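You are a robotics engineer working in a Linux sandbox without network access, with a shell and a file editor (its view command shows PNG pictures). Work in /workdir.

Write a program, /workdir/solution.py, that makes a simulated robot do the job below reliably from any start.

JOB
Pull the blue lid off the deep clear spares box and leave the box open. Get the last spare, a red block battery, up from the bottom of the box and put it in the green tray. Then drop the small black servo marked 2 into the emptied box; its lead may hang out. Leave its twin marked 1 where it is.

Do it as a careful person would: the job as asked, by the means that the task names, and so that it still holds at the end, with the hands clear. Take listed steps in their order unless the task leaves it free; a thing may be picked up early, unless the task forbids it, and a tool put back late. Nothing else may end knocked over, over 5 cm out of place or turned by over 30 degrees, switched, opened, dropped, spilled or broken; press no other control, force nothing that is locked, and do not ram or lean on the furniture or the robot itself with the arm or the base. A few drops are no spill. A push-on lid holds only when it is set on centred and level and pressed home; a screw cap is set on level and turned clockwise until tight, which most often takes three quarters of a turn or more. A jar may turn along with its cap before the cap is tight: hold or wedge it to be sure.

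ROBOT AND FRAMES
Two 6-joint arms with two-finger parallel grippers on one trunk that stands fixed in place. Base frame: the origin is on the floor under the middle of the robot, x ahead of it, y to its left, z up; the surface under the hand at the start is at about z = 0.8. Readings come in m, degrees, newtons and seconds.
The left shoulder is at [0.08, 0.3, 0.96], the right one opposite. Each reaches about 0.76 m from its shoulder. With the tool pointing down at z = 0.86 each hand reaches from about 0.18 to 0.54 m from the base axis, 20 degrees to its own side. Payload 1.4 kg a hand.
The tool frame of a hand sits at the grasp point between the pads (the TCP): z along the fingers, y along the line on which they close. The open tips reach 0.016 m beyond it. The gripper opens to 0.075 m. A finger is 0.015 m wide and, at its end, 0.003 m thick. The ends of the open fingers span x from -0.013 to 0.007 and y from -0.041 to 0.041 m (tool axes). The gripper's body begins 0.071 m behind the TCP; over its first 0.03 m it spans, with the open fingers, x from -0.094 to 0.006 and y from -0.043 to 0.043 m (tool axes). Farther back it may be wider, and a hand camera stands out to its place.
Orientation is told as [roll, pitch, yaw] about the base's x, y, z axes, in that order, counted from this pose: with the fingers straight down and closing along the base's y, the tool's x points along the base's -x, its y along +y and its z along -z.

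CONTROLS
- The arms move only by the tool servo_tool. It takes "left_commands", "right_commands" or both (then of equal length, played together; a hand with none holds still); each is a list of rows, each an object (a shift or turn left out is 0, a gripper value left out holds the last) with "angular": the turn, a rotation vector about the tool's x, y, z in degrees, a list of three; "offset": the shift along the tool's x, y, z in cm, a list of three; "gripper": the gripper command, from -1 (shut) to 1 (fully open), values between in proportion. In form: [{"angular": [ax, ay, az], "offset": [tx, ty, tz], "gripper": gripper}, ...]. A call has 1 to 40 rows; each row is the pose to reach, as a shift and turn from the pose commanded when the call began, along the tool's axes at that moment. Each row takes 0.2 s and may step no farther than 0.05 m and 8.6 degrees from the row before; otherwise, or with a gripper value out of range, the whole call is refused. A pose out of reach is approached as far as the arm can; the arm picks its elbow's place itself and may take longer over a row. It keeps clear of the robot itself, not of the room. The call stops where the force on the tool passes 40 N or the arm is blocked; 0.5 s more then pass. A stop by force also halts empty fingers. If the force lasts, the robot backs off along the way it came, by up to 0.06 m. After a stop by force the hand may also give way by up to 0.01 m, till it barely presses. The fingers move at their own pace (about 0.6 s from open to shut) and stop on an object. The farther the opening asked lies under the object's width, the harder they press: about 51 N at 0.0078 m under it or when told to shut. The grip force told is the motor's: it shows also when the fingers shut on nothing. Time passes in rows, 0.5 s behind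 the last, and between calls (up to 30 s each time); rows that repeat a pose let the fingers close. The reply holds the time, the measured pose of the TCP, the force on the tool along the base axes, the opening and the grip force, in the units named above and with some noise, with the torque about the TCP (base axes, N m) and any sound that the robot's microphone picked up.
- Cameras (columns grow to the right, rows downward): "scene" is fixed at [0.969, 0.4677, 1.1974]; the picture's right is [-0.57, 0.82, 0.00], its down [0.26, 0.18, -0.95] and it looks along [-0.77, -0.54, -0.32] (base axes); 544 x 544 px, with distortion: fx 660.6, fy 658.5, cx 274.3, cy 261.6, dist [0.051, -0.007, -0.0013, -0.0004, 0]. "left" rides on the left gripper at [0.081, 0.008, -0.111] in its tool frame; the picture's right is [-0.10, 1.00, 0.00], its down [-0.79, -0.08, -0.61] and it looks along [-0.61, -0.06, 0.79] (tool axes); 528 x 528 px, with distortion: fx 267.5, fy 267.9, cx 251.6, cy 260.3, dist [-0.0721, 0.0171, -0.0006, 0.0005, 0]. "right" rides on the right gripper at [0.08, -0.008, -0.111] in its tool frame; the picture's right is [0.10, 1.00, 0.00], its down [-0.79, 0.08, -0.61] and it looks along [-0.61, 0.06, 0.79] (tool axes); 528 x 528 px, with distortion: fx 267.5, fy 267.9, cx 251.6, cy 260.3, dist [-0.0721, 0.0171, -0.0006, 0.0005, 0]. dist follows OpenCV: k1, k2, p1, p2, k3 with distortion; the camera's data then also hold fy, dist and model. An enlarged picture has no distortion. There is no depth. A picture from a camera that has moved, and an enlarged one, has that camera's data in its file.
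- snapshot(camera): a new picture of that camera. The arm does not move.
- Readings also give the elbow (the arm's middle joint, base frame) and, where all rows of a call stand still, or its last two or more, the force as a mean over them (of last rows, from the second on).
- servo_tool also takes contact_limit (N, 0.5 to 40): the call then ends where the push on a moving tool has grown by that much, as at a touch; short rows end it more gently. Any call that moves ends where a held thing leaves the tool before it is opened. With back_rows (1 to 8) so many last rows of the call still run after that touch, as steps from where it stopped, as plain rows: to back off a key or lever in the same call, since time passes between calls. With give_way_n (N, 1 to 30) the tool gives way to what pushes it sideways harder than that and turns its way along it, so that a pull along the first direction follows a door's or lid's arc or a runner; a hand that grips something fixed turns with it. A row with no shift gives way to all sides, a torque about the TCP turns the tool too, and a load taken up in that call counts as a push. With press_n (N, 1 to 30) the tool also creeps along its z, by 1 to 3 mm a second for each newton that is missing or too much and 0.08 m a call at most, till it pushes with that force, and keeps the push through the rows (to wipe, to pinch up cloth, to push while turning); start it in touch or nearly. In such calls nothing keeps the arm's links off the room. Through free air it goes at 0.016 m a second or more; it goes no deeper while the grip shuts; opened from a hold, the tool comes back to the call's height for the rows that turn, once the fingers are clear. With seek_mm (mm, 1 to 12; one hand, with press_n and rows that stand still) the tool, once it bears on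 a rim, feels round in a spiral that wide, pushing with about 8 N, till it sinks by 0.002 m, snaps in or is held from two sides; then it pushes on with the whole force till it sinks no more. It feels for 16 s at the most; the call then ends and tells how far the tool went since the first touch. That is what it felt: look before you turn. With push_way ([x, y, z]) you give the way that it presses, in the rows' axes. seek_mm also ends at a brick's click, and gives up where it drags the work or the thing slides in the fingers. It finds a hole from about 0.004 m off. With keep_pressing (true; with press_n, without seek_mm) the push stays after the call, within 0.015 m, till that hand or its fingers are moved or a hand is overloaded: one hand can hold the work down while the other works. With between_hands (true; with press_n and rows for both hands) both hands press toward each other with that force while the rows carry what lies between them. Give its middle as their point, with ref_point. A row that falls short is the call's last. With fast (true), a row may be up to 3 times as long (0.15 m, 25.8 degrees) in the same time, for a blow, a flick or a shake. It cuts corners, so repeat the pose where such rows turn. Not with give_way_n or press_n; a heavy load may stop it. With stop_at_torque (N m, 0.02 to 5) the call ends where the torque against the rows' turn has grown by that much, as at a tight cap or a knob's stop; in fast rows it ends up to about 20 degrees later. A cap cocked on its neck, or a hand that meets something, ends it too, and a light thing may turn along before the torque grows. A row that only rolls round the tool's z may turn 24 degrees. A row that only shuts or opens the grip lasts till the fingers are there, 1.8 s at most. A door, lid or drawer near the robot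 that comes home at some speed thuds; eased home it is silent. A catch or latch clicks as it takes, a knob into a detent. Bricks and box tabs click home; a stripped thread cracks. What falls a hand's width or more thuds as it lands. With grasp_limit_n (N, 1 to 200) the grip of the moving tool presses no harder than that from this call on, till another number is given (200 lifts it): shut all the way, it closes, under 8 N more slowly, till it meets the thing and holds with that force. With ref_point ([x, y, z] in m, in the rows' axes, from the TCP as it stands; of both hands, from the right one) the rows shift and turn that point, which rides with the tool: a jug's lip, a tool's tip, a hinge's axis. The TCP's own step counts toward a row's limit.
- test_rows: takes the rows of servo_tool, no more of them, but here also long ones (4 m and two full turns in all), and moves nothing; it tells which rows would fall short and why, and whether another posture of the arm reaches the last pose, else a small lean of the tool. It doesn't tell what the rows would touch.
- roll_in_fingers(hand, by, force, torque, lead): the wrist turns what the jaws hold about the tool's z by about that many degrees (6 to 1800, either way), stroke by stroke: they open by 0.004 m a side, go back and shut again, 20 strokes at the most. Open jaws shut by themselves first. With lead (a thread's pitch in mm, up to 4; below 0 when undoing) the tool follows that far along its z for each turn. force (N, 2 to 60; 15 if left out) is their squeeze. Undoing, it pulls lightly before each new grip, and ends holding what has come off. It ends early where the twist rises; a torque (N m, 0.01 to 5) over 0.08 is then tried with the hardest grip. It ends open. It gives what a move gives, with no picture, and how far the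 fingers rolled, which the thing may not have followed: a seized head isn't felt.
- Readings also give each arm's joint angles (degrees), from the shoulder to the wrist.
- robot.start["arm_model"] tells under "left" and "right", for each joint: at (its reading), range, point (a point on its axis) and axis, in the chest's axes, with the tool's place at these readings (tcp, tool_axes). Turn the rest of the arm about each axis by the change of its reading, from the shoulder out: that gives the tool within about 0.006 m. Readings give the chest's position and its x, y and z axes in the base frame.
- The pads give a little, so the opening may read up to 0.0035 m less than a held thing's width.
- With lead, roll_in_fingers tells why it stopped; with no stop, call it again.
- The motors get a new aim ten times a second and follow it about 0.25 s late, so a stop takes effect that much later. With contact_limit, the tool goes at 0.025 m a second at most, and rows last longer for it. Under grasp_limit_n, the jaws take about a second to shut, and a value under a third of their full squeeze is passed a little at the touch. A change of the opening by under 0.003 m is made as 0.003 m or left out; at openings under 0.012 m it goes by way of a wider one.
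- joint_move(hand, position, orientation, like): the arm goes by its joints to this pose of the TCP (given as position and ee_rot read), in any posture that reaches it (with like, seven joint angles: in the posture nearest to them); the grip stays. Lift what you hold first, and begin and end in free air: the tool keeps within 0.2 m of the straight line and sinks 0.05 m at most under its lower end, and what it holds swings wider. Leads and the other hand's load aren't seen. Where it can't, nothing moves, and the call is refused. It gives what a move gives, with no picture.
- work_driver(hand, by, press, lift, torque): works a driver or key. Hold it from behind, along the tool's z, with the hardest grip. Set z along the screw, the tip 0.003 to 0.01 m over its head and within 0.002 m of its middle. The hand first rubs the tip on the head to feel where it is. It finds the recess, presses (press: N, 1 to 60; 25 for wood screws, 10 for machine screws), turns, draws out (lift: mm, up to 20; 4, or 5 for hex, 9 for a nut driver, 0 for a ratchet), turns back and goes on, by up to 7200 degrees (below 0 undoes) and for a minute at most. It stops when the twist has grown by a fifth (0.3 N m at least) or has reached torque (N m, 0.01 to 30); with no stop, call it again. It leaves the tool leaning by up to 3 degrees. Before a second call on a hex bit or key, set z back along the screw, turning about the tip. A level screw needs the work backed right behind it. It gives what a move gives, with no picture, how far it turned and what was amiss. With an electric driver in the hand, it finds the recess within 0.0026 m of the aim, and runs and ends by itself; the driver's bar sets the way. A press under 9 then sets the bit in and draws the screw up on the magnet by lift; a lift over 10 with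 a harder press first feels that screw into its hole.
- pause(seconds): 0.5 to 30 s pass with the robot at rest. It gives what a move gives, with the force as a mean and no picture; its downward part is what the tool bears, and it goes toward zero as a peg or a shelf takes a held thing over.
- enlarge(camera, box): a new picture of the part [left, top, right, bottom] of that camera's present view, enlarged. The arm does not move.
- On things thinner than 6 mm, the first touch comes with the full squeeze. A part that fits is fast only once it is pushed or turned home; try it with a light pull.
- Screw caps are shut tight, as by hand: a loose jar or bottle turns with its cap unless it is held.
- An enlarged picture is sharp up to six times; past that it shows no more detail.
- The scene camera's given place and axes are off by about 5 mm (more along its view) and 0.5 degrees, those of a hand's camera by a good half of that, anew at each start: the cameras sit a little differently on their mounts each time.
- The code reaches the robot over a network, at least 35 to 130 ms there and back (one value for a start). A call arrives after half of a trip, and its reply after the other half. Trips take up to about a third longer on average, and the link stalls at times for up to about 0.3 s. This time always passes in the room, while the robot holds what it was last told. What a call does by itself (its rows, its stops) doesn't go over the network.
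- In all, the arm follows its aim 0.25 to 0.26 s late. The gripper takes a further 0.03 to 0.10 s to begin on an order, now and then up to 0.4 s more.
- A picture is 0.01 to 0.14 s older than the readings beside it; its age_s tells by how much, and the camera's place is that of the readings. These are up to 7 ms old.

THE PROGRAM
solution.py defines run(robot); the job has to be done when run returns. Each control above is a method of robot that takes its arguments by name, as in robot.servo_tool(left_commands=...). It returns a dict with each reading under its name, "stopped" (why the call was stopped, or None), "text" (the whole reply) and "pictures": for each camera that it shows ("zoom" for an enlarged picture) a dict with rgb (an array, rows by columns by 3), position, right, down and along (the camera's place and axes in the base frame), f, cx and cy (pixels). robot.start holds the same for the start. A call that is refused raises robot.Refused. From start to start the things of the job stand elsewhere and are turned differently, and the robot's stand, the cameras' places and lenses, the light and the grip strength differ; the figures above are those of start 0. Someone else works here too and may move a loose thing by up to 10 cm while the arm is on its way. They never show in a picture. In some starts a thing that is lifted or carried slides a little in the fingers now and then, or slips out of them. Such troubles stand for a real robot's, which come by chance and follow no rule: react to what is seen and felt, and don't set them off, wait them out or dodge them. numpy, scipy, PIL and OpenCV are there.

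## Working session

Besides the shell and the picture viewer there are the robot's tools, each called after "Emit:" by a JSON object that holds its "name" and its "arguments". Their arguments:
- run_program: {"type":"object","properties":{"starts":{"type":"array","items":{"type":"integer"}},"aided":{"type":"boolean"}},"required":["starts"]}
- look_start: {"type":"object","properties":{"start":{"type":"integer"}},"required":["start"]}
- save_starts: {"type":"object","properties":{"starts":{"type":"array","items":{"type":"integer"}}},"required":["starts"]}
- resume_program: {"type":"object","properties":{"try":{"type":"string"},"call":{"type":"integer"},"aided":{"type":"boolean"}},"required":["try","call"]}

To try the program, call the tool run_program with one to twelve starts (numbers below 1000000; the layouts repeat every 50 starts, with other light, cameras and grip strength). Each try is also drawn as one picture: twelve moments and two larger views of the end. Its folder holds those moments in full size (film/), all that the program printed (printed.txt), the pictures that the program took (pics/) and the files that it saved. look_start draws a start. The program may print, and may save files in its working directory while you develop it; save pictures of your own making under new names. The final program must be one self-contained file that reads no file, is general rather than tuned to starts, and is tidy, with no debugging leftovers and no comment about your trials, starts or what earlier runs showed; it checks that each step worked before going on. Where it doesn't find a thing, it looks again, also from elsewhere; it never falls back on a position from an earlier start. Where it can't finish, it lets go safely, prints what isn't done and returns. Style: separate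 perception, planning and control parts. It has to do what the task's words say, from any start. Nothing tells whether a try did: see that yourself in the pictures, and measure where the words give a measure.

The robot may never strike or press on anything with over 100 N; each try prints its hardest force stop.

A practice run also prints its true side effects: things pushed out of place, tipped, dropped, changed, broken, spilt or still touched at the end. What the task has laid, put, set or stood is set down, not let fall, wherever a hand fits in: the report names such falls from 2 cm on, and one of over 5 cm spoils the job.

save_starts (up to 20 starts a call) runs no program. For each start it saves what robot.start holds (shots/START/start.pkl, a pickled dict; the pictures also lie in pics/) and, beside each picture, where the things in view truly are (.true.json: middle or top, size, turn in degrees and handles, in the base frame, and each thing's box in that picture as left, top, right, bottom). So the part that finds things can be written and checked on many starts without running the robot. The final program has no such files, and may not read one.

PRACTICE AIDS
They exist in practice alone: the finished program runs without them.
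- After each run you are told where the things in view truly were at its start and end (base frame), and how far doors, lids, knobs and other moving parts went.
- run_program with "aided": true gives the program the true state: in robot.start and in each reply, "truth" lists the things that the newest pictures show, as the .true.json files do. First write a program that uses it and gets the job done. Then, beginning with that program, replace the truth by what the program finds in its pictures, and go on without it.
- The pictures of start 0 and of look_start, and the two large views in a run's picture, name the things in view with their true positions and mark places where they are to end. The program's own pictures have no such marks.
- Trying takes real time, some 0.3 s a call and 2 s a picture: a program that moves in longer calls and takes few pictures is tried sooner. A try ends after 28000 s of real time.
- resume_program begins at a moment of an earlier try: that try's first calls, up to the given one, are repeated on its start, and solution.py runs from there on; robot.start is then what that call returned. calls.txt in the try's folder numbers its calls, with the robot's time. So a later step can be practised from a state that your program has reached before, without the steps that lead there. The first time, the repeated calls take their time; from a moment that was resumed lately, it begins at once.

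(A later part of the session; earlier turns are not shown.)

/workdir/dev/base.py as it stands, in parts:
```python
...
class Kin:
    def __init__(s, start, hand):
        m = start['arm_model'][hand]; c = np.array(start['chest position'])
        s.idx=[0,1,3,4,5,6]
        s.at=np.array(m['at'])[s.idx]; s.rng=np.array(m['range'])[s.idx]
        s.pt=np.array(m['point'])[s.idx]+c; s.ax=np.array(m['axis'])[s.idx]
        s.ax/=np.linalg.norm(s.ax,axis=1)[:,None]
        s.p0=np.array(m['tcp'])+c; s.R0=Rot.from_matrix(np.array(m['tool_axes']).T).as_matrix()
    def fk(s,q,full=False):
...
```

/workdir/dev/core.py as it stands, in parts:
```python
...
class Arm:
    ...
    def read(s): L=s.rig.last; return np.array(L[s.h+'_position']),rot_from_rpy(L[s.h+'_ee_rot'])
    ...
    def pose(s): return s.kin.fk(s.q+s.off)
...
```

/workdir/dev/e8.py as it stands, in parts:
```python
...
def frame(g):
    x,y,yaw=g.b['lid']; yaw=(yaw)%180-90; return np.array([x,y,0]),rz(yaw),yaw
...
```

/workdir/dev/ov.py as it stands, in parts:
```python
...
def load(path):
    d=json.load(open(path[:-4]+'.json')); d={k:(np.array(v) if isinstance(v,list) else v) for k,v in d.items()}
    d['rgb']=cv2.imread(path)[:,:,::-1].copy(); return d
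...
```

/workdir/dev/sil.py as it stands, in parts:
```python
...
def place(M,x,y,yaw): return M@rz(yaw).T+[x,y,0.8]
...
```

View /workdir/tmp/m.png

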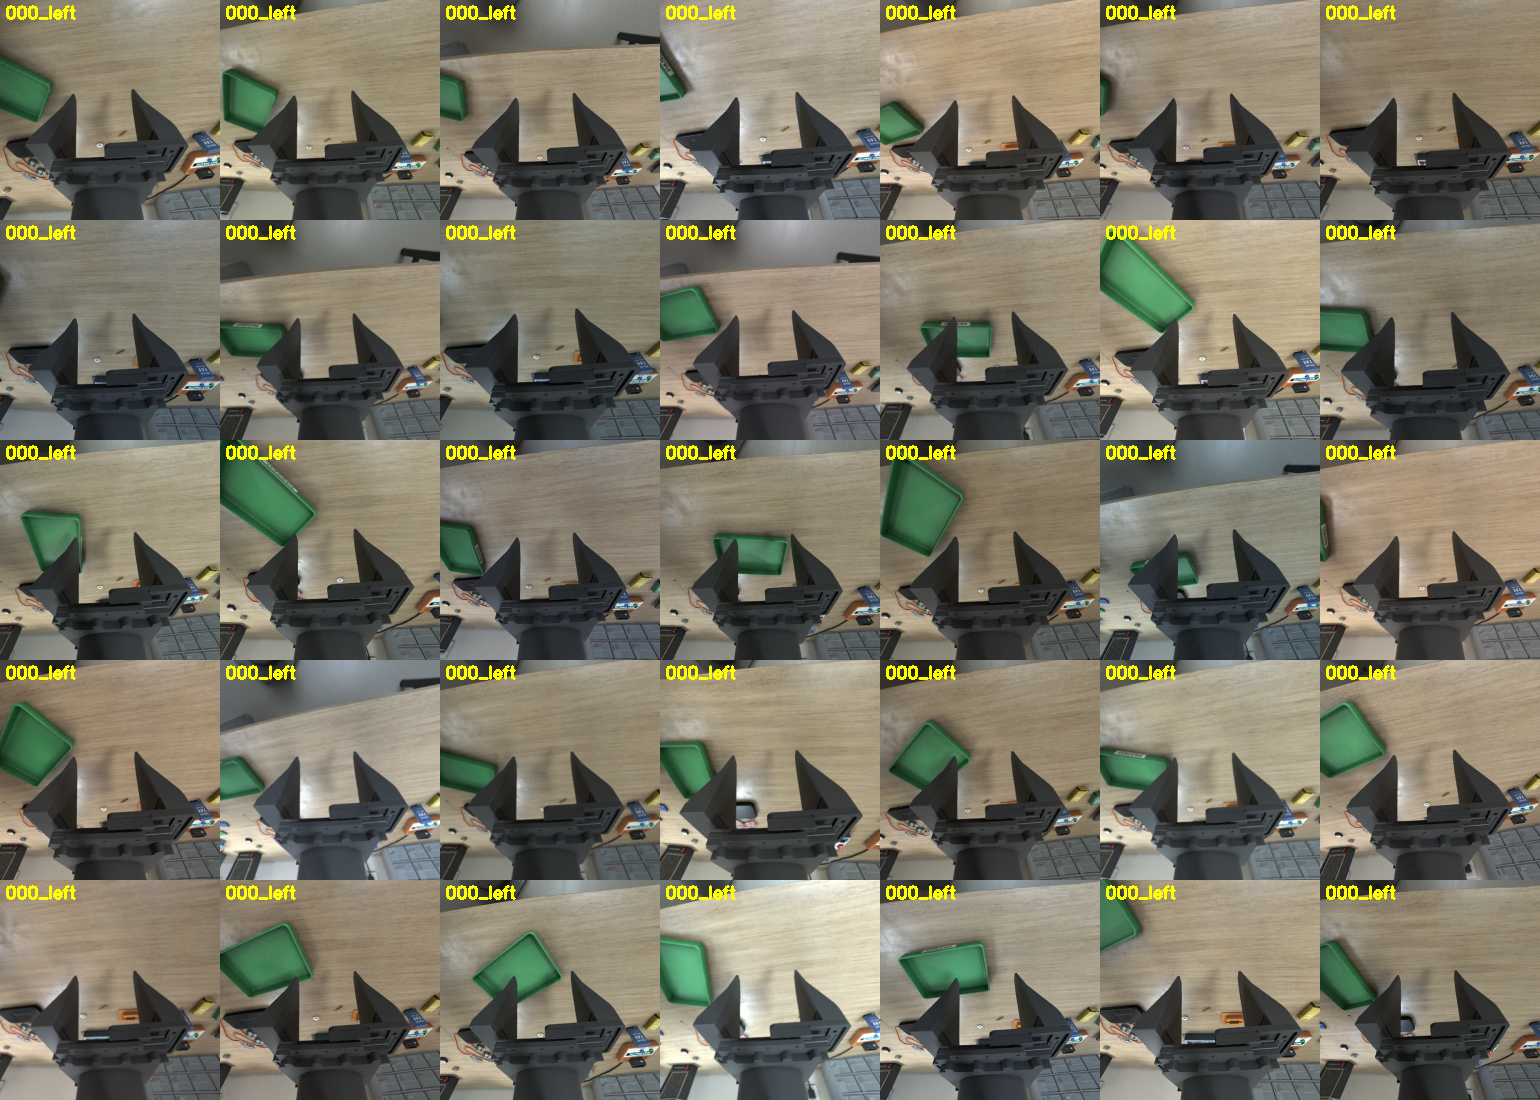

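```bash
mkdir -p /workdir/src; cd /workdir; cat > src/1_geometry.py <<'EOF'
"""Open the spares box, put its battery in the tray and put servo 2 in the box.

The parts, in order: geometry, perception, planning, control, the job.
Lengths are in metres and angles in degrees, in the base frame unless a note says otherwise.
A pose is a pair (position, axes); a place on the table is (x, y, yaw).
"""
from dataclasses import dataclass

import cv2
import numpy as np
from scipy import ndimage
from scipy.optimize import least_squares
from scipy.spatial.transform import Rotation

# ======================================================================================
# Geometry
# ======================================================================================

TABLE = 0.8
UP = np.array([0.0, 0.0, 1.0])
FINGERS_DOWN = np.diag([-1.0, 1.0, -1.0])
FULL_OPENING = 0.075
JOINTS = [0, 1, 3, 4, 5, 6]  # the entries of a joint reading that move


def turn(axis, angle):
    """Rotation matrices about a base axis, for one angle or an array of them."""
    i, j = {"x": (1, 2), "y": (2, 0), "z": (0, 1)}[axis]
    angle = np.radians(angle)
    matrix = np.zeros(np.shape(angle) + (3, 3))
    matrix[..., 3 - i - j, 3 - i - j] = 1
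    matrix[..., i, i] = matrix[..., j, j] = np.cos(angle)
    matrix[..., j, i] = np.sin(angle)
    matrix[..., i, j] = -np.sin(angle)
    return matrix


def attitude(heading, tilt, roll=0.0):
    """Tool axes for fingers that lean from straight down toward a heading, then roll."""
    return turn("z", heading) @ turn("y", -np.asarray(tilt)) @ FINGERS_DOWN @ turn("z", roll)


def rotate(axes, vector):
    return np.einsum("...ij,...j->...i", axes, vector)


def inverse(axes):
    return np.swapaxes(axes, -1, -2)


def rotation_vector(axes):
    return Rotation.from_matrix(axes).as_rotvec(degrees=True)


def from_rotation_vector(vector):
    return Rotation.from_rotvec(vector, degrees=True).as_matrix()


def norm(vectors):
    return np.linalg.norm(vectors, axis=-1)


def bearing(vector):
    return np.degrees(np.arctan2(vector[..., 1], vector[..., 0]))


def wrap(angle, period=360):
    return (angle + period / 2) % period - period / 2


def combinations(*ranges):
    """Every combination of the given values, as one flat array for each range."""
    return [a.ravel() for a in np.meshgrid(*[np.asarray(r, float) for r in ranges], indexing="ij")]


def to_base(place, points):
    """Points given in the frame of a thing (z from the table top), in the base frame."""
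    return np.asarray(points, float) @ turn("z", place[2]).T + [place[0], place[1], TABLE]


def to_thing(place, points):
    return (np.asarray(points, float) - [place[0], place[1], TABLE]) @ turn("z", place[2])


def straight_path(start, end, steps):
    """Evenly spaced poses from just after one pose up to another."""
    share = np.arange(1, steps + 1)[:, None] / steps
    swing = rotation_vector(start[1].T @ end[1])
    return start[0] + share * (end[0] - start[0]), start[1] @ from_rotation_vector(share * swing)


def ring(half, radius, z, steps=8):
    """Points round a rectangle with rounded corners."""
    points = []
    for quarter, side in enumerate([(1, 1), (-1, 1), (-1, -1), (1, -1)]):
        angle = np.linspace(0, np.pi / 2, steps) + quarter * np.pi / 2
        centre = (np.asarray(half) - radius) * side
        points.append(centre + radius * np.c_[np.cos(angle), np.sin(angle)])
    return np.c_[np.vstack(points), np.full(4 * steps, z)]


@dataclass(frozen=True)
class Shape:
    """A block or an open vessel with rounded corners, its long side along its own x."""

    half: tuple  # half length and half width at the top
    radius: float
    bottom: float
    top: float
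    taper: float = 0.0  # how much the half sizes shrink toward the bottom
    bevel: float = 0.0  # radius of the top edge
    wall: float = 0.0  # wall thickness of a vessel; none for a block
    floor: float = 0.0

    def raised(self, height):
        return Shape(self.half, self.radius, self.bottom + height, self.top + height,
                     self.taper, self.bevel, self.wall, self.floor)

    def hull(self):
        half = np.array(self.half)
        rings = [ring(half - self.taper, self.radius, self.bottom)]
        for angle in np.radians([0, 30, 60, 90] if self.bevel else [0]):
            inset = self.bevel * (1 - np.cos(angle))
            z = self.top - self.bevel * (1 - np.sin(angle))
            rings.append(ring(half - inset, self.radius - inset, z))
        return np.vstack(rings)

    def beside(self, points):
        """Signed distance of points from the side wall, seen from above."""
        depth = np.clip((self.top - points[..., 2]) / (self.top - self.bottom), 0, 1)
        over = np.abs(points[..., :2]) - self.half + self.radius + self.taper * depth[..., None]
        return norm(np.maximum(over, 0)) + np.minimum(over.max(-1), 0) - self.radius

    def distance(self, points):
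        side, above = self.beside(points), points[..., 2] - self.top
        gap = np.abs(side + self.wall / 2) - self.wall / 2 if self.wall else side
        gap = np.where((gap > 0) & (above > 0), np.hypot(gap, above), np.maximum(gap, above))
        return np.where(side < 0, np.minimum(gap, points[..., 2] - self.floor), gap)


BOX = Shape((0.081, 0.045), 0.026, 0.0, 0.061, taper=0.008, wall=0.005, floor=0.004)
LID = Shape((0.085, 0.049), 0.030, 0.0, 0.017, bevel=0.003)
LID_SEAT = 0.051  # height of the lid's lower edge on the shut box
LID_RECESS = 0.010  # height of the lid's sunken middle over its lower edge
LID_RIM = 0.043  # distance of the raised rim of a long side from the lid's middle
TRAY = Shape((0.075, 0.050), 0.008, 0.0, 0.0215, taper=0.002, wall=0.006, floor=0.003)
BATTERY_POSTURES = [Shape((0.013, 0.0088), 0.002, 0.0, 0.046),
                    Shape((0.023, 0.013), 0.001, 0.0, 0.0175),
                    Shape((0.023, 0.0088), 0.001, 0.0, 0.026)]

# The servo's frame lies under the middle of its label, with x toward the teal end.
LABEL = Shape((0.0109, 0.0049), 0.0001, 0.0119, 0.012)
LABEL_SPLIT = -0.0029  # where the white field with the number ends
SERVO = Shape((0.0113, 0.012), 0.001, 0.0, 0.012)
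SERVO_MIDDLE = np.array([0.0, -0.0015, 0.0])

TIP = np.array([0.001, 0.0, 0.016])  # the middle between the fingertips, in tool axes
CAMERA_HOUSING = np.array([0.087, 0.008, -0.122])  # of the left hand; the right one mirrors it


def finger_points(opening):
    """Points on the outside of both fingers, in tool axes."""
    points = []
    for z in (0.016, 0.008, 0.0, -0.012, -0.024, -0.036, -0.05):
        front = -0.005 - 0.93 * (0.016 - z)
        thickness = np.interp(z, (-0.05, -0.012, 0.016), (0.027, 0.0075, 0.0028))
        for x, share in ((0.007, 0), (0.007, 1), (front / 2, 0.8), (front, 0), (front, 0.5)):
            points += [(x, side * (opening / 2 + share * thickness), z) for side in (-1, 1)]
    return np.array(points)


def camera_points(hand):
    centre = CAMERA_HOUSING * [1, 1 if hand == "left" else -1, 1]
    corners = np.array(combinations(*[(-0.011, 0, 0.011)] * 3)).T @ turn("y", -37.6).T
    stalk = np.linspace([0.0, 0.0, -0.12], centre, 5)
    return np.vstack([centre + corners, stalk])


def hand_points(hand, opening):
    """Points on the outside of a whole hand up to its wrist, in tool axes."""
    body = np.array(combinations((-0.097, -0.045, 0.007), (-0.045, 0, 0.045), (-0.052, -0.09))).T
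    wrist = np.array(combinations((-0.08, -0.01), (-0.035, 0.035), (-0.14, -0.2))).T
    return np.vstack([finger_points(opening), body, wrist, camera_points(hand)])


def carried(pose, points):
    """Points given in tool axes, in the base frame, for one pose or an array of poses."""
    return np.asarray(pose[0])[..., None, :] + points @ inverse(pose[1])


class Kinematics:
    """One arm: a turret, three pitch joints in one plane, and a two-joint wrist."""

    def __init__(self, start, hand):
        model = start["arm_model"][hand]
        at = np.array(model["at"], float)[JOINTS]
        point = np.array(model["point"], float)[JOINTS] + start["chest position"]
        roll_axis = np.array(model["axis"][6], float)
        tcp = np.array(model["tcp"], float) + start["chest position"]
        axes = Rotation.from_matrix(np.array(model["tool_axes"]).T).as_matrix()
        cross = point[5] + roll_axis * ((point[4] - point[5]) @ roll_axis)
        self.start_pose = tcp, axes
        self.limits = np.array(model["range"], float)[JOINTS]
        self.base = point[0] * [1, 1, 0]
        self.cross = axes.T @ (cross - tcp)  # where the wrist's two axes meet, in tool axes
        plane = ((np.vstack([point[1:4], cross]) - self.base) @ turn("z", -at[0]))[:, [2, 0]]
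        links = np.diff(plane, axis=0)
        self.shoulder, self.lengths = plane[0], norm(links)
        self.zero = wrap(bearing(links) - np.cumsum(at[1:4]))
        self.straight_elbow = self.zero[0] - self.zero[1]

    def forward(self, joints):
        joints = np.asarray(joints, float)
        pitch = np.cumsum(joints[..., 1:4], axis=-1)
        slope = np.radians(pitch + self.zero)
        height = self.shoulder[0] + np.cos(slope) @ self.lengths
        reach = self.shoulder[1] + np.sin(slope) @ self.lengths
        turret = turn("z", -joints[..., 0])
        axes = (turret @ turn("y", pitch[..., 2] - 180) @ turn("x", joints[..., 4] - 90)
                @ turn("z", joints[..., 5]) @ FINGERS_DOWN)
        cross = self.base + rotate(turret, np.stack([reach, 0 * reach, height], axis=-1))
        return cross - axes @ self.cross, axes

    def solve(self, pose):
        """Joint angles with the elbow up; out of reach, the elbow reads straighter than straight."""
        position, axes = pose
        cross = position + axes @ self.cross - self.base
        heading = bearing(cross)
        wrist = turn("z", -heading) @ axes @ FINGERS_DOWN
        pitch = 180 + np.degrees(np.arctan2(wrist[..., 0, 2], wrist[..., 2, 2]))
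        sway = 90 - np.degrees(np.arcsin(np.clip(wrist[..., 1, 2], -1, 1)))
        roll = np.degrees(np.arctan2(wrist[..., 1, 0], wrist[..., 1, 1]))
        upper, fore, last = self.lengths
        slope = np.radians(pitch + self.zero[2])
        rise = cross[..., 2] - self.shoulder[0] - last * np.cos(slope)
        reach = norm(cross[..., :2]) - self.shoulder[1] - last * np.sin(slope)
        cosine = (rise ** 2 + reach ** 2 - upper ** 2 - fore ** 2) / (2 * upper * fore)
        bend = np.arccos(np.clip(cosine, -1, 1))
        lean = np.arctan2(reach, rise) - np.arctan2(fore * np.sin(bend), upper + fore * np.cos(bend))
        shoulder = np.degrees(lean) - self.zero[0]
        elbow = np.degrees(bend - np.sqrt(2 * np.maximum(cosine - 1, 0))) + self.straight_elbow
        return np.stack([-heading, shoulder, elbow, pitch - shoulder - elbow, sway, roll], axis=-1)

    def fit(self, joints, pose):
        """The joint angles that agree best with a joint reading and a finer pose reading."""
        positions, axes = self.forward(joints + np.vstack([np.zeros(6), 0.01 * np.eye(6)]))
        miss = np.c_[(positions - pose[0]) / 0.0001, rotation_vector(axes @ pose[1].T) / 0.15]
        slopes = np.vstack([(miss[1:] - miss[0]).T / 0.01, np.eye(6) / 0.15])
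        return joints - np.linalg.lstsq(slopes, np.r_[miss[0], np.zeros(6)], rcond=None)[0]


EOF
cat > dev/t1.py <<'EOF'
exec(open('/workdir/src/1_geometry.py').read())
import pickle,sys
sys.path.insert(0,'dev'); import base
rng=np.random.default_rng(0)
for s in (0,2,13,21):
  S=pickle.load(open(f'shots/{s}/start.pkl','rb'))
  for h in('left','right'):
    K=Kinematics(S,h); O=base.Kin(S,h)
    Q=np.array([0,40,80,20,90,0])+rng.uniform(-1,1,(200,6))*[60,40,55,60,50,110]
    p,R=K.forward(Q); e=[(np.linalg.norm(O.fk(q)[0]-pp),np.linalg.norm(rotation_vector(O.fk(q)[1]@RR.T))) for q,pp,RR in zip(Q,p,R)]
    print(s,h,np.max(e,0),np.abs(K.solve((p,R))-Q).max(),K.lengths,K.zero,K.cross,K.shoulder,K.base)
    pic=S['pictures'][h]; p0,R0=K.start_pose; print('    ',R0.T@(pic['position']-p0),(R0.T@np.c_[pic['right'],pic['down'],pic['along']]).T.ravel())
EOF
python3 dev/t1.py
```

```text
0 left [0.0001 0.0084] 360.0000000000001 [0.264  0.2522 0.0741] [ -0.002  -13.768   -0.0319] [-0.044   0.0001 -0.1663] [0.96 0.02] [0.0601 0.2999 0.    ]
     [ 0.0802  0.0088 -0.1108] [-0.0986  0.9952 -0.0001 -0.7879 -0.078  -0.6109 -0.6079 -0.0601  0.7918]
0 right [  1.2164 179.7766] 2.7711166694643907e-13 [0.264  0.2522 0.074 ] [ -0.0003 -13.7684   0.0437] [-0.044   0.0001 -0.1663] [0.96 0.02] [ 0.0601 -0.3001  0.    ]
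     [ 0.0801 -0.0082 -0.1119] [ 0.0964  0.9954 -0.0002 -0.788   0.0762 -0.6109 -0.6081  0.0591  0.7917]
2 left [0.0001 0.0107] 1.8474111129762605e-13 [0.264  0.2523 0.074 ] [ -0.0013 -13.7373   0.0325] [-0.044  -0.     -0.1663] [0.9602 0.02  ] [0.0599 0.3    0.    ]
     [ 0.0807  0.009  -0.1114] [-0.0967  0.9953 -0.0008 -0.7872 -0.077  -0.6119 -0.6091 -0.0585  0.791 ]
2 right [  1.2739 179.1812] 2.7000623958883807e-13 [0.264  0.2522 0.0739] [  0.0063 -13.7482  -0.0058] [-0.0439  0.     -0.1664] [0.9602 0.02  ] [ 0.0599 -0.3     0.    ]
     [ 0.0794 -0.0076 -0.1116] [ 0.0981  0.9952 -0.0007 -0.787   0.0771 -0.6121 -0.6091  0.0606  0.7907]
13 left [0.    0.014] 2.8066438062523957e-13 [0.264  0.2523 0.0739] [ -0.0071 -13.7544   0.017 ] [-0.044   0.     -0.1664] [0.9599 0.02  ] [0.0601 0.3001 0.    ]
     [ 0.0802  0.0067 -0.1116] [-0.0972  0.9952 -0.0004 -0.7879 -0.0773 -0.6109 -0.6081 -0.0591  0.7917]
13 right [  1.2347 179.7181] 360.0000000000001 [0.264  0.2522 0.074 ] [ -0.0103 -13.7667  -0.0224] [-0.044   0.     -0.1663] [0.9599 0.02  ] [ 0.0601 -0.2999  0.    ]
     [ 0.0797 -0.0079 -0.1108] [ 0.098   0.9952 -0.0007 -0.7878  0.0772 -0.6111 -0.6082  0.0604  0.7916]
21 left [0.     0.0095] 3.197442310920451e-13 [0.264  0.2523 0.074 ] [ -0.0081 -13.7643   0.0156] [-0.044   0.     -0.1663] [0.9601 0.02  ] [0.0599 0.3001 0.    ]
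     [ 0.0799  0.0066 -0.1116] [-0.0977  0.9953  0.0014 -0.7873 -0.0765 -0.612  -0.6088 -0.0609  0.7909]
21 right [  1.2487 179.3349] 1.9184653865522705e-13 [0.264  0.2522 0.074 ] [ -0.0022 -13.7504   0.0195] [-0.044   0.     -0.1663] [0.9601 0.02  ] [ 0.0599 -0.2999  0.    ]
     [ 0.0803 -0.0079 -0.1118] [ 0.0969  0.9953  0.0014 -0.7871  0.0775 -0.6119 -0.6091  0.0582  0.791 ]
```

```bash
cd /workdir; ls; ls dev src runs; cat src/1_geometry.py
```

```text
dev
pics
runs
shots
solution.py
src
start0
tmp
dev:
base.py
col.py
core.py
e1.py
e10.py
e11.py
e2.py
e3.py
e4.py
e5.py
e6.py
e7.py
e8.py
e9.py
mont.py
omap.py
ov.py
p1.py
p2.py
p20.py
p21.py
p22.py
p23.py
p24.py
p3.py
p4.py
p5.py
p6.py
p7.py
p8.py
p9.py
sil.py
t1.py

runs:
004_start2
005_start0
006_start0
007_start0
007_start13
007_start2
008_start0
009_start0
010_start0
011_start0
012_start0
013_start0
014_start0
014_start13
014_start2
015_start0
016_start0
017_start2
018_start2
019_start2

src:
1_geometry.py
"""Open the spares box, put its battery in the tray and put servo 2 in the box.

The parts, in order: geometry, perception, planning, control, the job.
Lengths are in metres and angles in degrees, in the base frame unless a note says otherwise.
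A pose is a pair (position, axes); a place on the table is (x, y, yaw).
"""
from dataclasses import dataclass

import cv2
import numpy as np
from scipy import ndimage
from scipy.optimize import least_squares
from scipy.spatial.transform import Rotation

# ======================================================================================
# Geometry
# ======================================================================================

TABLE = 0.8
UP = np.array([0.0, 0.0, 1.0])
FINGERS_DOWN = np.diag([-1.0, 1.0, -1.0])
FULL_OPENING = 0.075
JOINTS = [0, 1, 3, 4, 5, 6]  # the entries of a joint reading that move


def turn(axis, angle):
    """Rotation matrices about a base axis, for one angle or an array of them."""
    i, j = {"x": (1, 2), "y": (2, 0), "z": (0, 1)}[axis]
    angle = np.radians(angle)
    matrix = np.zeros(np.shape(angle) + (3, 3))
    matrix[..., 3 - i - j, 3 - i - j] = 1
    matrix[..., i, i] = matrix[..., j, j] = np.cos(angle)
    matrix[..., j, i] = np.sin(angle)
    matrix[..., i, j] = -np.sin(angle)
    return matrix


def attitude(heading, tilt, roll=0.0):
    """Tool axes for fingers that lean from straight down toward a heading, then roll."""
    return turn("z", heading) @ turn("y", -np.asarray(tilt)) @ FINGERS_DOWN @ turn("z", roll)


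def rotate(axes, vector):
    return np.einsum("...ij,...j->...i", axes, vector)


def inverse(axes):
    return np.swapaxes(axes, -1, -2)


def rotation_vector(axes):
    return Rotation.from_matrix(axes).as_rotvec(degrees=True)


def from_rotation_vector(vector):
    return Rotation.from_rotvec(vector, degrees=True).as_matrix()


def norm(vectors):
    return np.linalg.norm(vectors, axis=-1)


def bearing(vector):
    return np.degrees(np.arctan2(vector[..., 1], vector[..., 0]))


def wrap(angle, period=360):
    return (angle + period / 2) % period - period / 2


def combinations(*ranges):
    """Every combination of the given values, as one flat array for each range."""
    return [a.ravel() for a in np.meshgrid(*[np.asarray(r, float) for r in ranges], indexing="ij")]


def to_base(place, points):
    """Points given in the frame of a thing (z from the table top), in the base frame."""
    return np.asarray(points, float) @ turn("z", place[2]).T + [place[0], place[1], TABLE]


def to_thing(place, points):
    return (np.asarray(points, float) - [place[0], place[1], TABLE]) @ turn("z", place[2])


def straight_path(start, end, steps):
    """Evenly spaced poses from just after one pose up to another."""
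    share = np.arange(1, steps + 1)[:, None] / steps
    swing = rotation_vector(start[1].T @ end[1])
    return start[0] + share * (end[0] - start[0]), start[1] @ from_rotation_vector(share * swing)


def ring(half, radius, z, steps=8):
    """Points round a rectangle with rounded corners."""
    points = []
    for quarter, side in enumerate([(1, 1), (-1, 1), (-1, -1), (1, -1)]):
        angle = np.linspace(0, np.pi / 2, steps) + quarter * np.pi / 2
        centre = (np.asarray(half) - radius) * side
        points.append(centre + radius * np.c_[np.cos(angle), np.sin(angle)])
    return np.c_[np.vstack(points), np.full(4 * steps, z)]


@dataclass(frozen=True)
class Shape:
    """A block or an open vessel with rounded corners, its long side along its own x."""

    half: tuple  # half length and half width at the top
    radius: float
    bottom: float
    top: float
    taper: float = 0.0  # how much the half sizes shrink toward the bottom
    bevel: float = 0.0  # radius of the top edge
    wall: float = 0.0  # wall thickness of a vessel; none for a block
    floor: float = 0.0

    def raised(self, height):
        return Shape(self.half, self.radius, self.bottom + height, self.top + height,
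                     self.taper, self.bevel, self.wall, self.floor)

    def hull(self):
        half = np.array(self.half)
        rings = [ring(half - self.taper, self.radius, self.bottom)]
        for angle in np.radians([0, 30, 60, 90] if self.bevel else [0]):
            inset = self.bevel * (1 - np.cos(angle))
            z = self.top - self.bevel * (1 - np.sin(angle))
            rings.append(ring(half - inset, self.radius - inset, z))
        return np.vstack(rings)

    def beside(self, points):
        """Signed distance of points from the side wall, seen from above."""
        depth = np.clip((self.top - points[..., 2]) / (self.top - self.bottom), 0, 1)
        over = np.abs(points[..., :2]) - self.half + self.radius + self.taper * depth[..., None]
        return norm(np.maximum(over, 0)) + np.minimum(over.max(-1), 0) - self.radius

    def distance(self, points):
        side, above = self.beside(points), points[..., 2] - self.top
        gap = np.abs(side + self.wall / 2) - self.wall / 2 if self.wall else side
        gap = np.where((gap > 0) & (above > 0), np.hypot(gap, above), np.maximum(gap, above))
        return np.where(side < 0, np.minimum(gap, points[..., 2] - self.floor), gap)


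BOX = Shape((0.081, 0.045), 0.026, 0.0, 0.061, taper=0.008, wall=0.005, floor=0.004)
LID = Shape((0.085, 0.049), 0.030, 0.0, 0.017, bevel=0.003)
LID_SEAT = 0.051  # height of the lid's lower edge on the shut box
LID_RECESS = 0.010  # height of the lid's sunken middle over its lower edge
LID_RIM = 0.043  # distance of the raised rim of a long side from the lid's middle
TRAY = Shape((0.075, 0.050), 0.008, 0.0, 0.0215, taper=0.002, wall=0.006, floor=0.003)
BATTERY_POSTURES = [Shape((0.013, 0.0088), 0.002, 0.0, 0.046),
                    Shape((0.023, 0.013), 0.001, 0.0, 0.0175),
                    Shape((0.023, 0.0088), 0.001, 0.0, 0.026)]

# The servo's frame lies under the middle of its label, with x toward the teal end.
LABEL = Shape((0.0109, 0.0049), 0.0001, 0.0119, 0.012)
LABEL_SPLIT = -0.0029  # where the white field with the number ends
SERVO = Shape((0.0113, 0.012), 0.001, 0.0, 0.012)
SERVO_MIDDLE = np.array([0.0, -0.0015, 0.0])

TIP = np.array([0.001, 0.0, 0.016])  # the middle between the fingertips, in tool axes
CAMERA_HOUSING = np.array([0.087, 0.008, -0.122])  # of the left hand; the right one mirrors it


def finger_points(opening):
    """Points on the outside of both fingers, in tool axes."""
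    points = []
    for z in (0.016, 0.008, 0.0, -0.012, -0.024, -0.036, -0.05):
        front = -0.005 - 0.93 * (0.016 - z)
        thickness = np.interp(z, (-0.05, -0.012, 0.016), (0.027, 0.0075, 0.0028))
        for x, share in ((0.007, 0), (0.007, 1), (front / 2, 0.8), (front, 0), (front, 0.5)):
            points += [(x, side * (opening / 2 + share * thickness), z) for side in (-1, 1)]
    return np.array(points)


def camera_points(hand):
    centre = CAMERA_HOUSING * [1, 1 if hand == "left" else -1, 1]
    corners = np.array(combinations(*[(-0.011, 0, 0.011)] * 3)).T @ turn("y", -37.6).T
    stalk = np.linspace([0.0, 0.0, -0.12], centre, 5)
    return np.vstack([centre + corners, stalk])


def hand_points(hand, opening):
    """Points on the outside of a whole hand up to its wrist, in tool axes."""
    body = np.array(combinations((-0.097, -0.045, 0.007), (-0.045, 0, 0.045), (-0.052, -0.09))).T
    wrist = np.array(combinations((-0.08, -0.01), (-0.035, 0.035), (-0.14, -0.2))).T
    return np.vstack([finger_points(opening), body, wrist, camera_points(hand)])


def carried(pose, points):
    """Points given in tool axes, in the base frame, for one pose or an array of poses."""
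    return np.asarray(pose[0])[..., None, :] + points @ inverse(pose[1])


class Kinematics:
    """One arm: a turret, three pitch joints in one plane, and a two-joint wrist."""

    def __init__(self, start, hand):
        model = start["arm_model"][hand]
        at = np.array(model["at"], float)[JOINTS]
        point = np.array(model["point"], float)[JOINTS] + start["chest position"]
        roll_axis = np.array(model["axis"][6], float)
        tcp = np.array(model["tcp"], float) + start["chest position"]
        axes = Rotation.from_matrix(np.array(model["tool_axes"]).T).as_matrix()
        cross = point[5] + roll_axis * ((point[4] - point[5]) @ roll_axis)
        self.start_pose = tcp, axes
        self.limits = np.array(model["range"], float)[JOINTS]
        self.base = point[0] * [1, 1, 0]
        self.cross = axes.T @ (cross - tcp)  # where the wrist's two axes meet, in tool axes
        plane = ((np.vstack([point[1:4], cross]) - self.base) @ turn("z", -at[0]))[:, [2, 0]]
        links = np.diff(plane, axis=0)
        self.shoulder, self.lengths = plane[0], norm(links)
        self.zero = wrap(bearing(links) - np.cumsum(at[1:4]))
        self.straight_elbow = self.zero[0] - self.zero[1]

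    def forward(self, joints):
        joints = np.asarray(joints, float)
        pitch = np.cumsum(joints[..., 1:4], axis=-1)
        slope = np.radians(pitch + self.zero)
        height = self.shoulder[0] + np.cos(slope) @ self.lengths
        reach = self.shoulder[1] + np.sin(slope) @ self.lengths
        turret = turn("z", -joints[..., 0])
        axes = (turret @ turn("y", pitch[..., 2] - 180) @ turn("x", joints[..., 4] - 90)
                @ turn("z", joints[..., 5]) @ FINGERS_DOWN)
        cross = self.base + rotate(turret, np.stack([reach, 0 * reach, height], axis=-1))
        return cross - axes @ self.cross, axes

    def solve(self, pose):
        """Joint angles with the elbow up; out of reach, the elbow reads straighter than straight."""
        position, axes = pose
        cross = position + axes @ self.cross - self.base
        heading = bearing(cross)
        wrist = turn("z", -heading) @ axes @ FINGERS_DOWN
        pitch = 180 + np.degrees(np.arctan2(wrist[..., 0, 2], wrist[..., 2, 2]))
        sway = 90 - np.degrees(np.arcsin(np.clip(wrist[..., 1, 2], -1, 1)))
        roll = np.degrees(np.arctan2(wrist[..., 1, 0], wrist[..., 1, 1]))
        upper, fore, last = self.lengths
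        slope = np.radians(pitch + self.zero[2])
        rise = cross[..., 2] - self.shoulder[0] - last * np.cos(slope)
        reach = norm(cross[..., :2]) - self.shoulder[1] - last * np.sin(slope)
        cosine = (rise ** 2 + reach ** 2 - upper ** 2 - fore ** 2) / (2 * upper * fore)
        bend = np.arccos(np.clip(cosine, -1, 1))
        lean = np.arctan2(reach, rise) - np.arctan2(fore * np.sin(bend), upper + fore * np.cos(bend))
        shoulder = np.degrees(lean) - self.zero[0]
        elbow = np.degrees(bend - np.sqrt(2 * np.maximum(cosine - 1, 0))) + self.straight_elbow
        return np.stack([-heading, shoulder, elbow, pitch - shoulder - elbow, sway, roll], axis=-1)

    def fit(self, joints, pose):
        """The joint angles that agree best with a joint reading and a finer pose reading."""
        positions, axes = self.forward(joints + np.vstack([np.zeros(6), 0.01 * np.eye(6)]))
        miss = np.c_[(positions - pose[0]) / 0.0001, rotation_vector(axes @ pose[1].T) / 0.15]
        slopes = np.vstack([(miss[1:] - miss[0]).T / 0.01, np.eye(6) / 0.15])
        return joints - np.linalg.lstsq(slopes, np.r_[miss[0], np.zeros(6)], rcond=None)[0]
```

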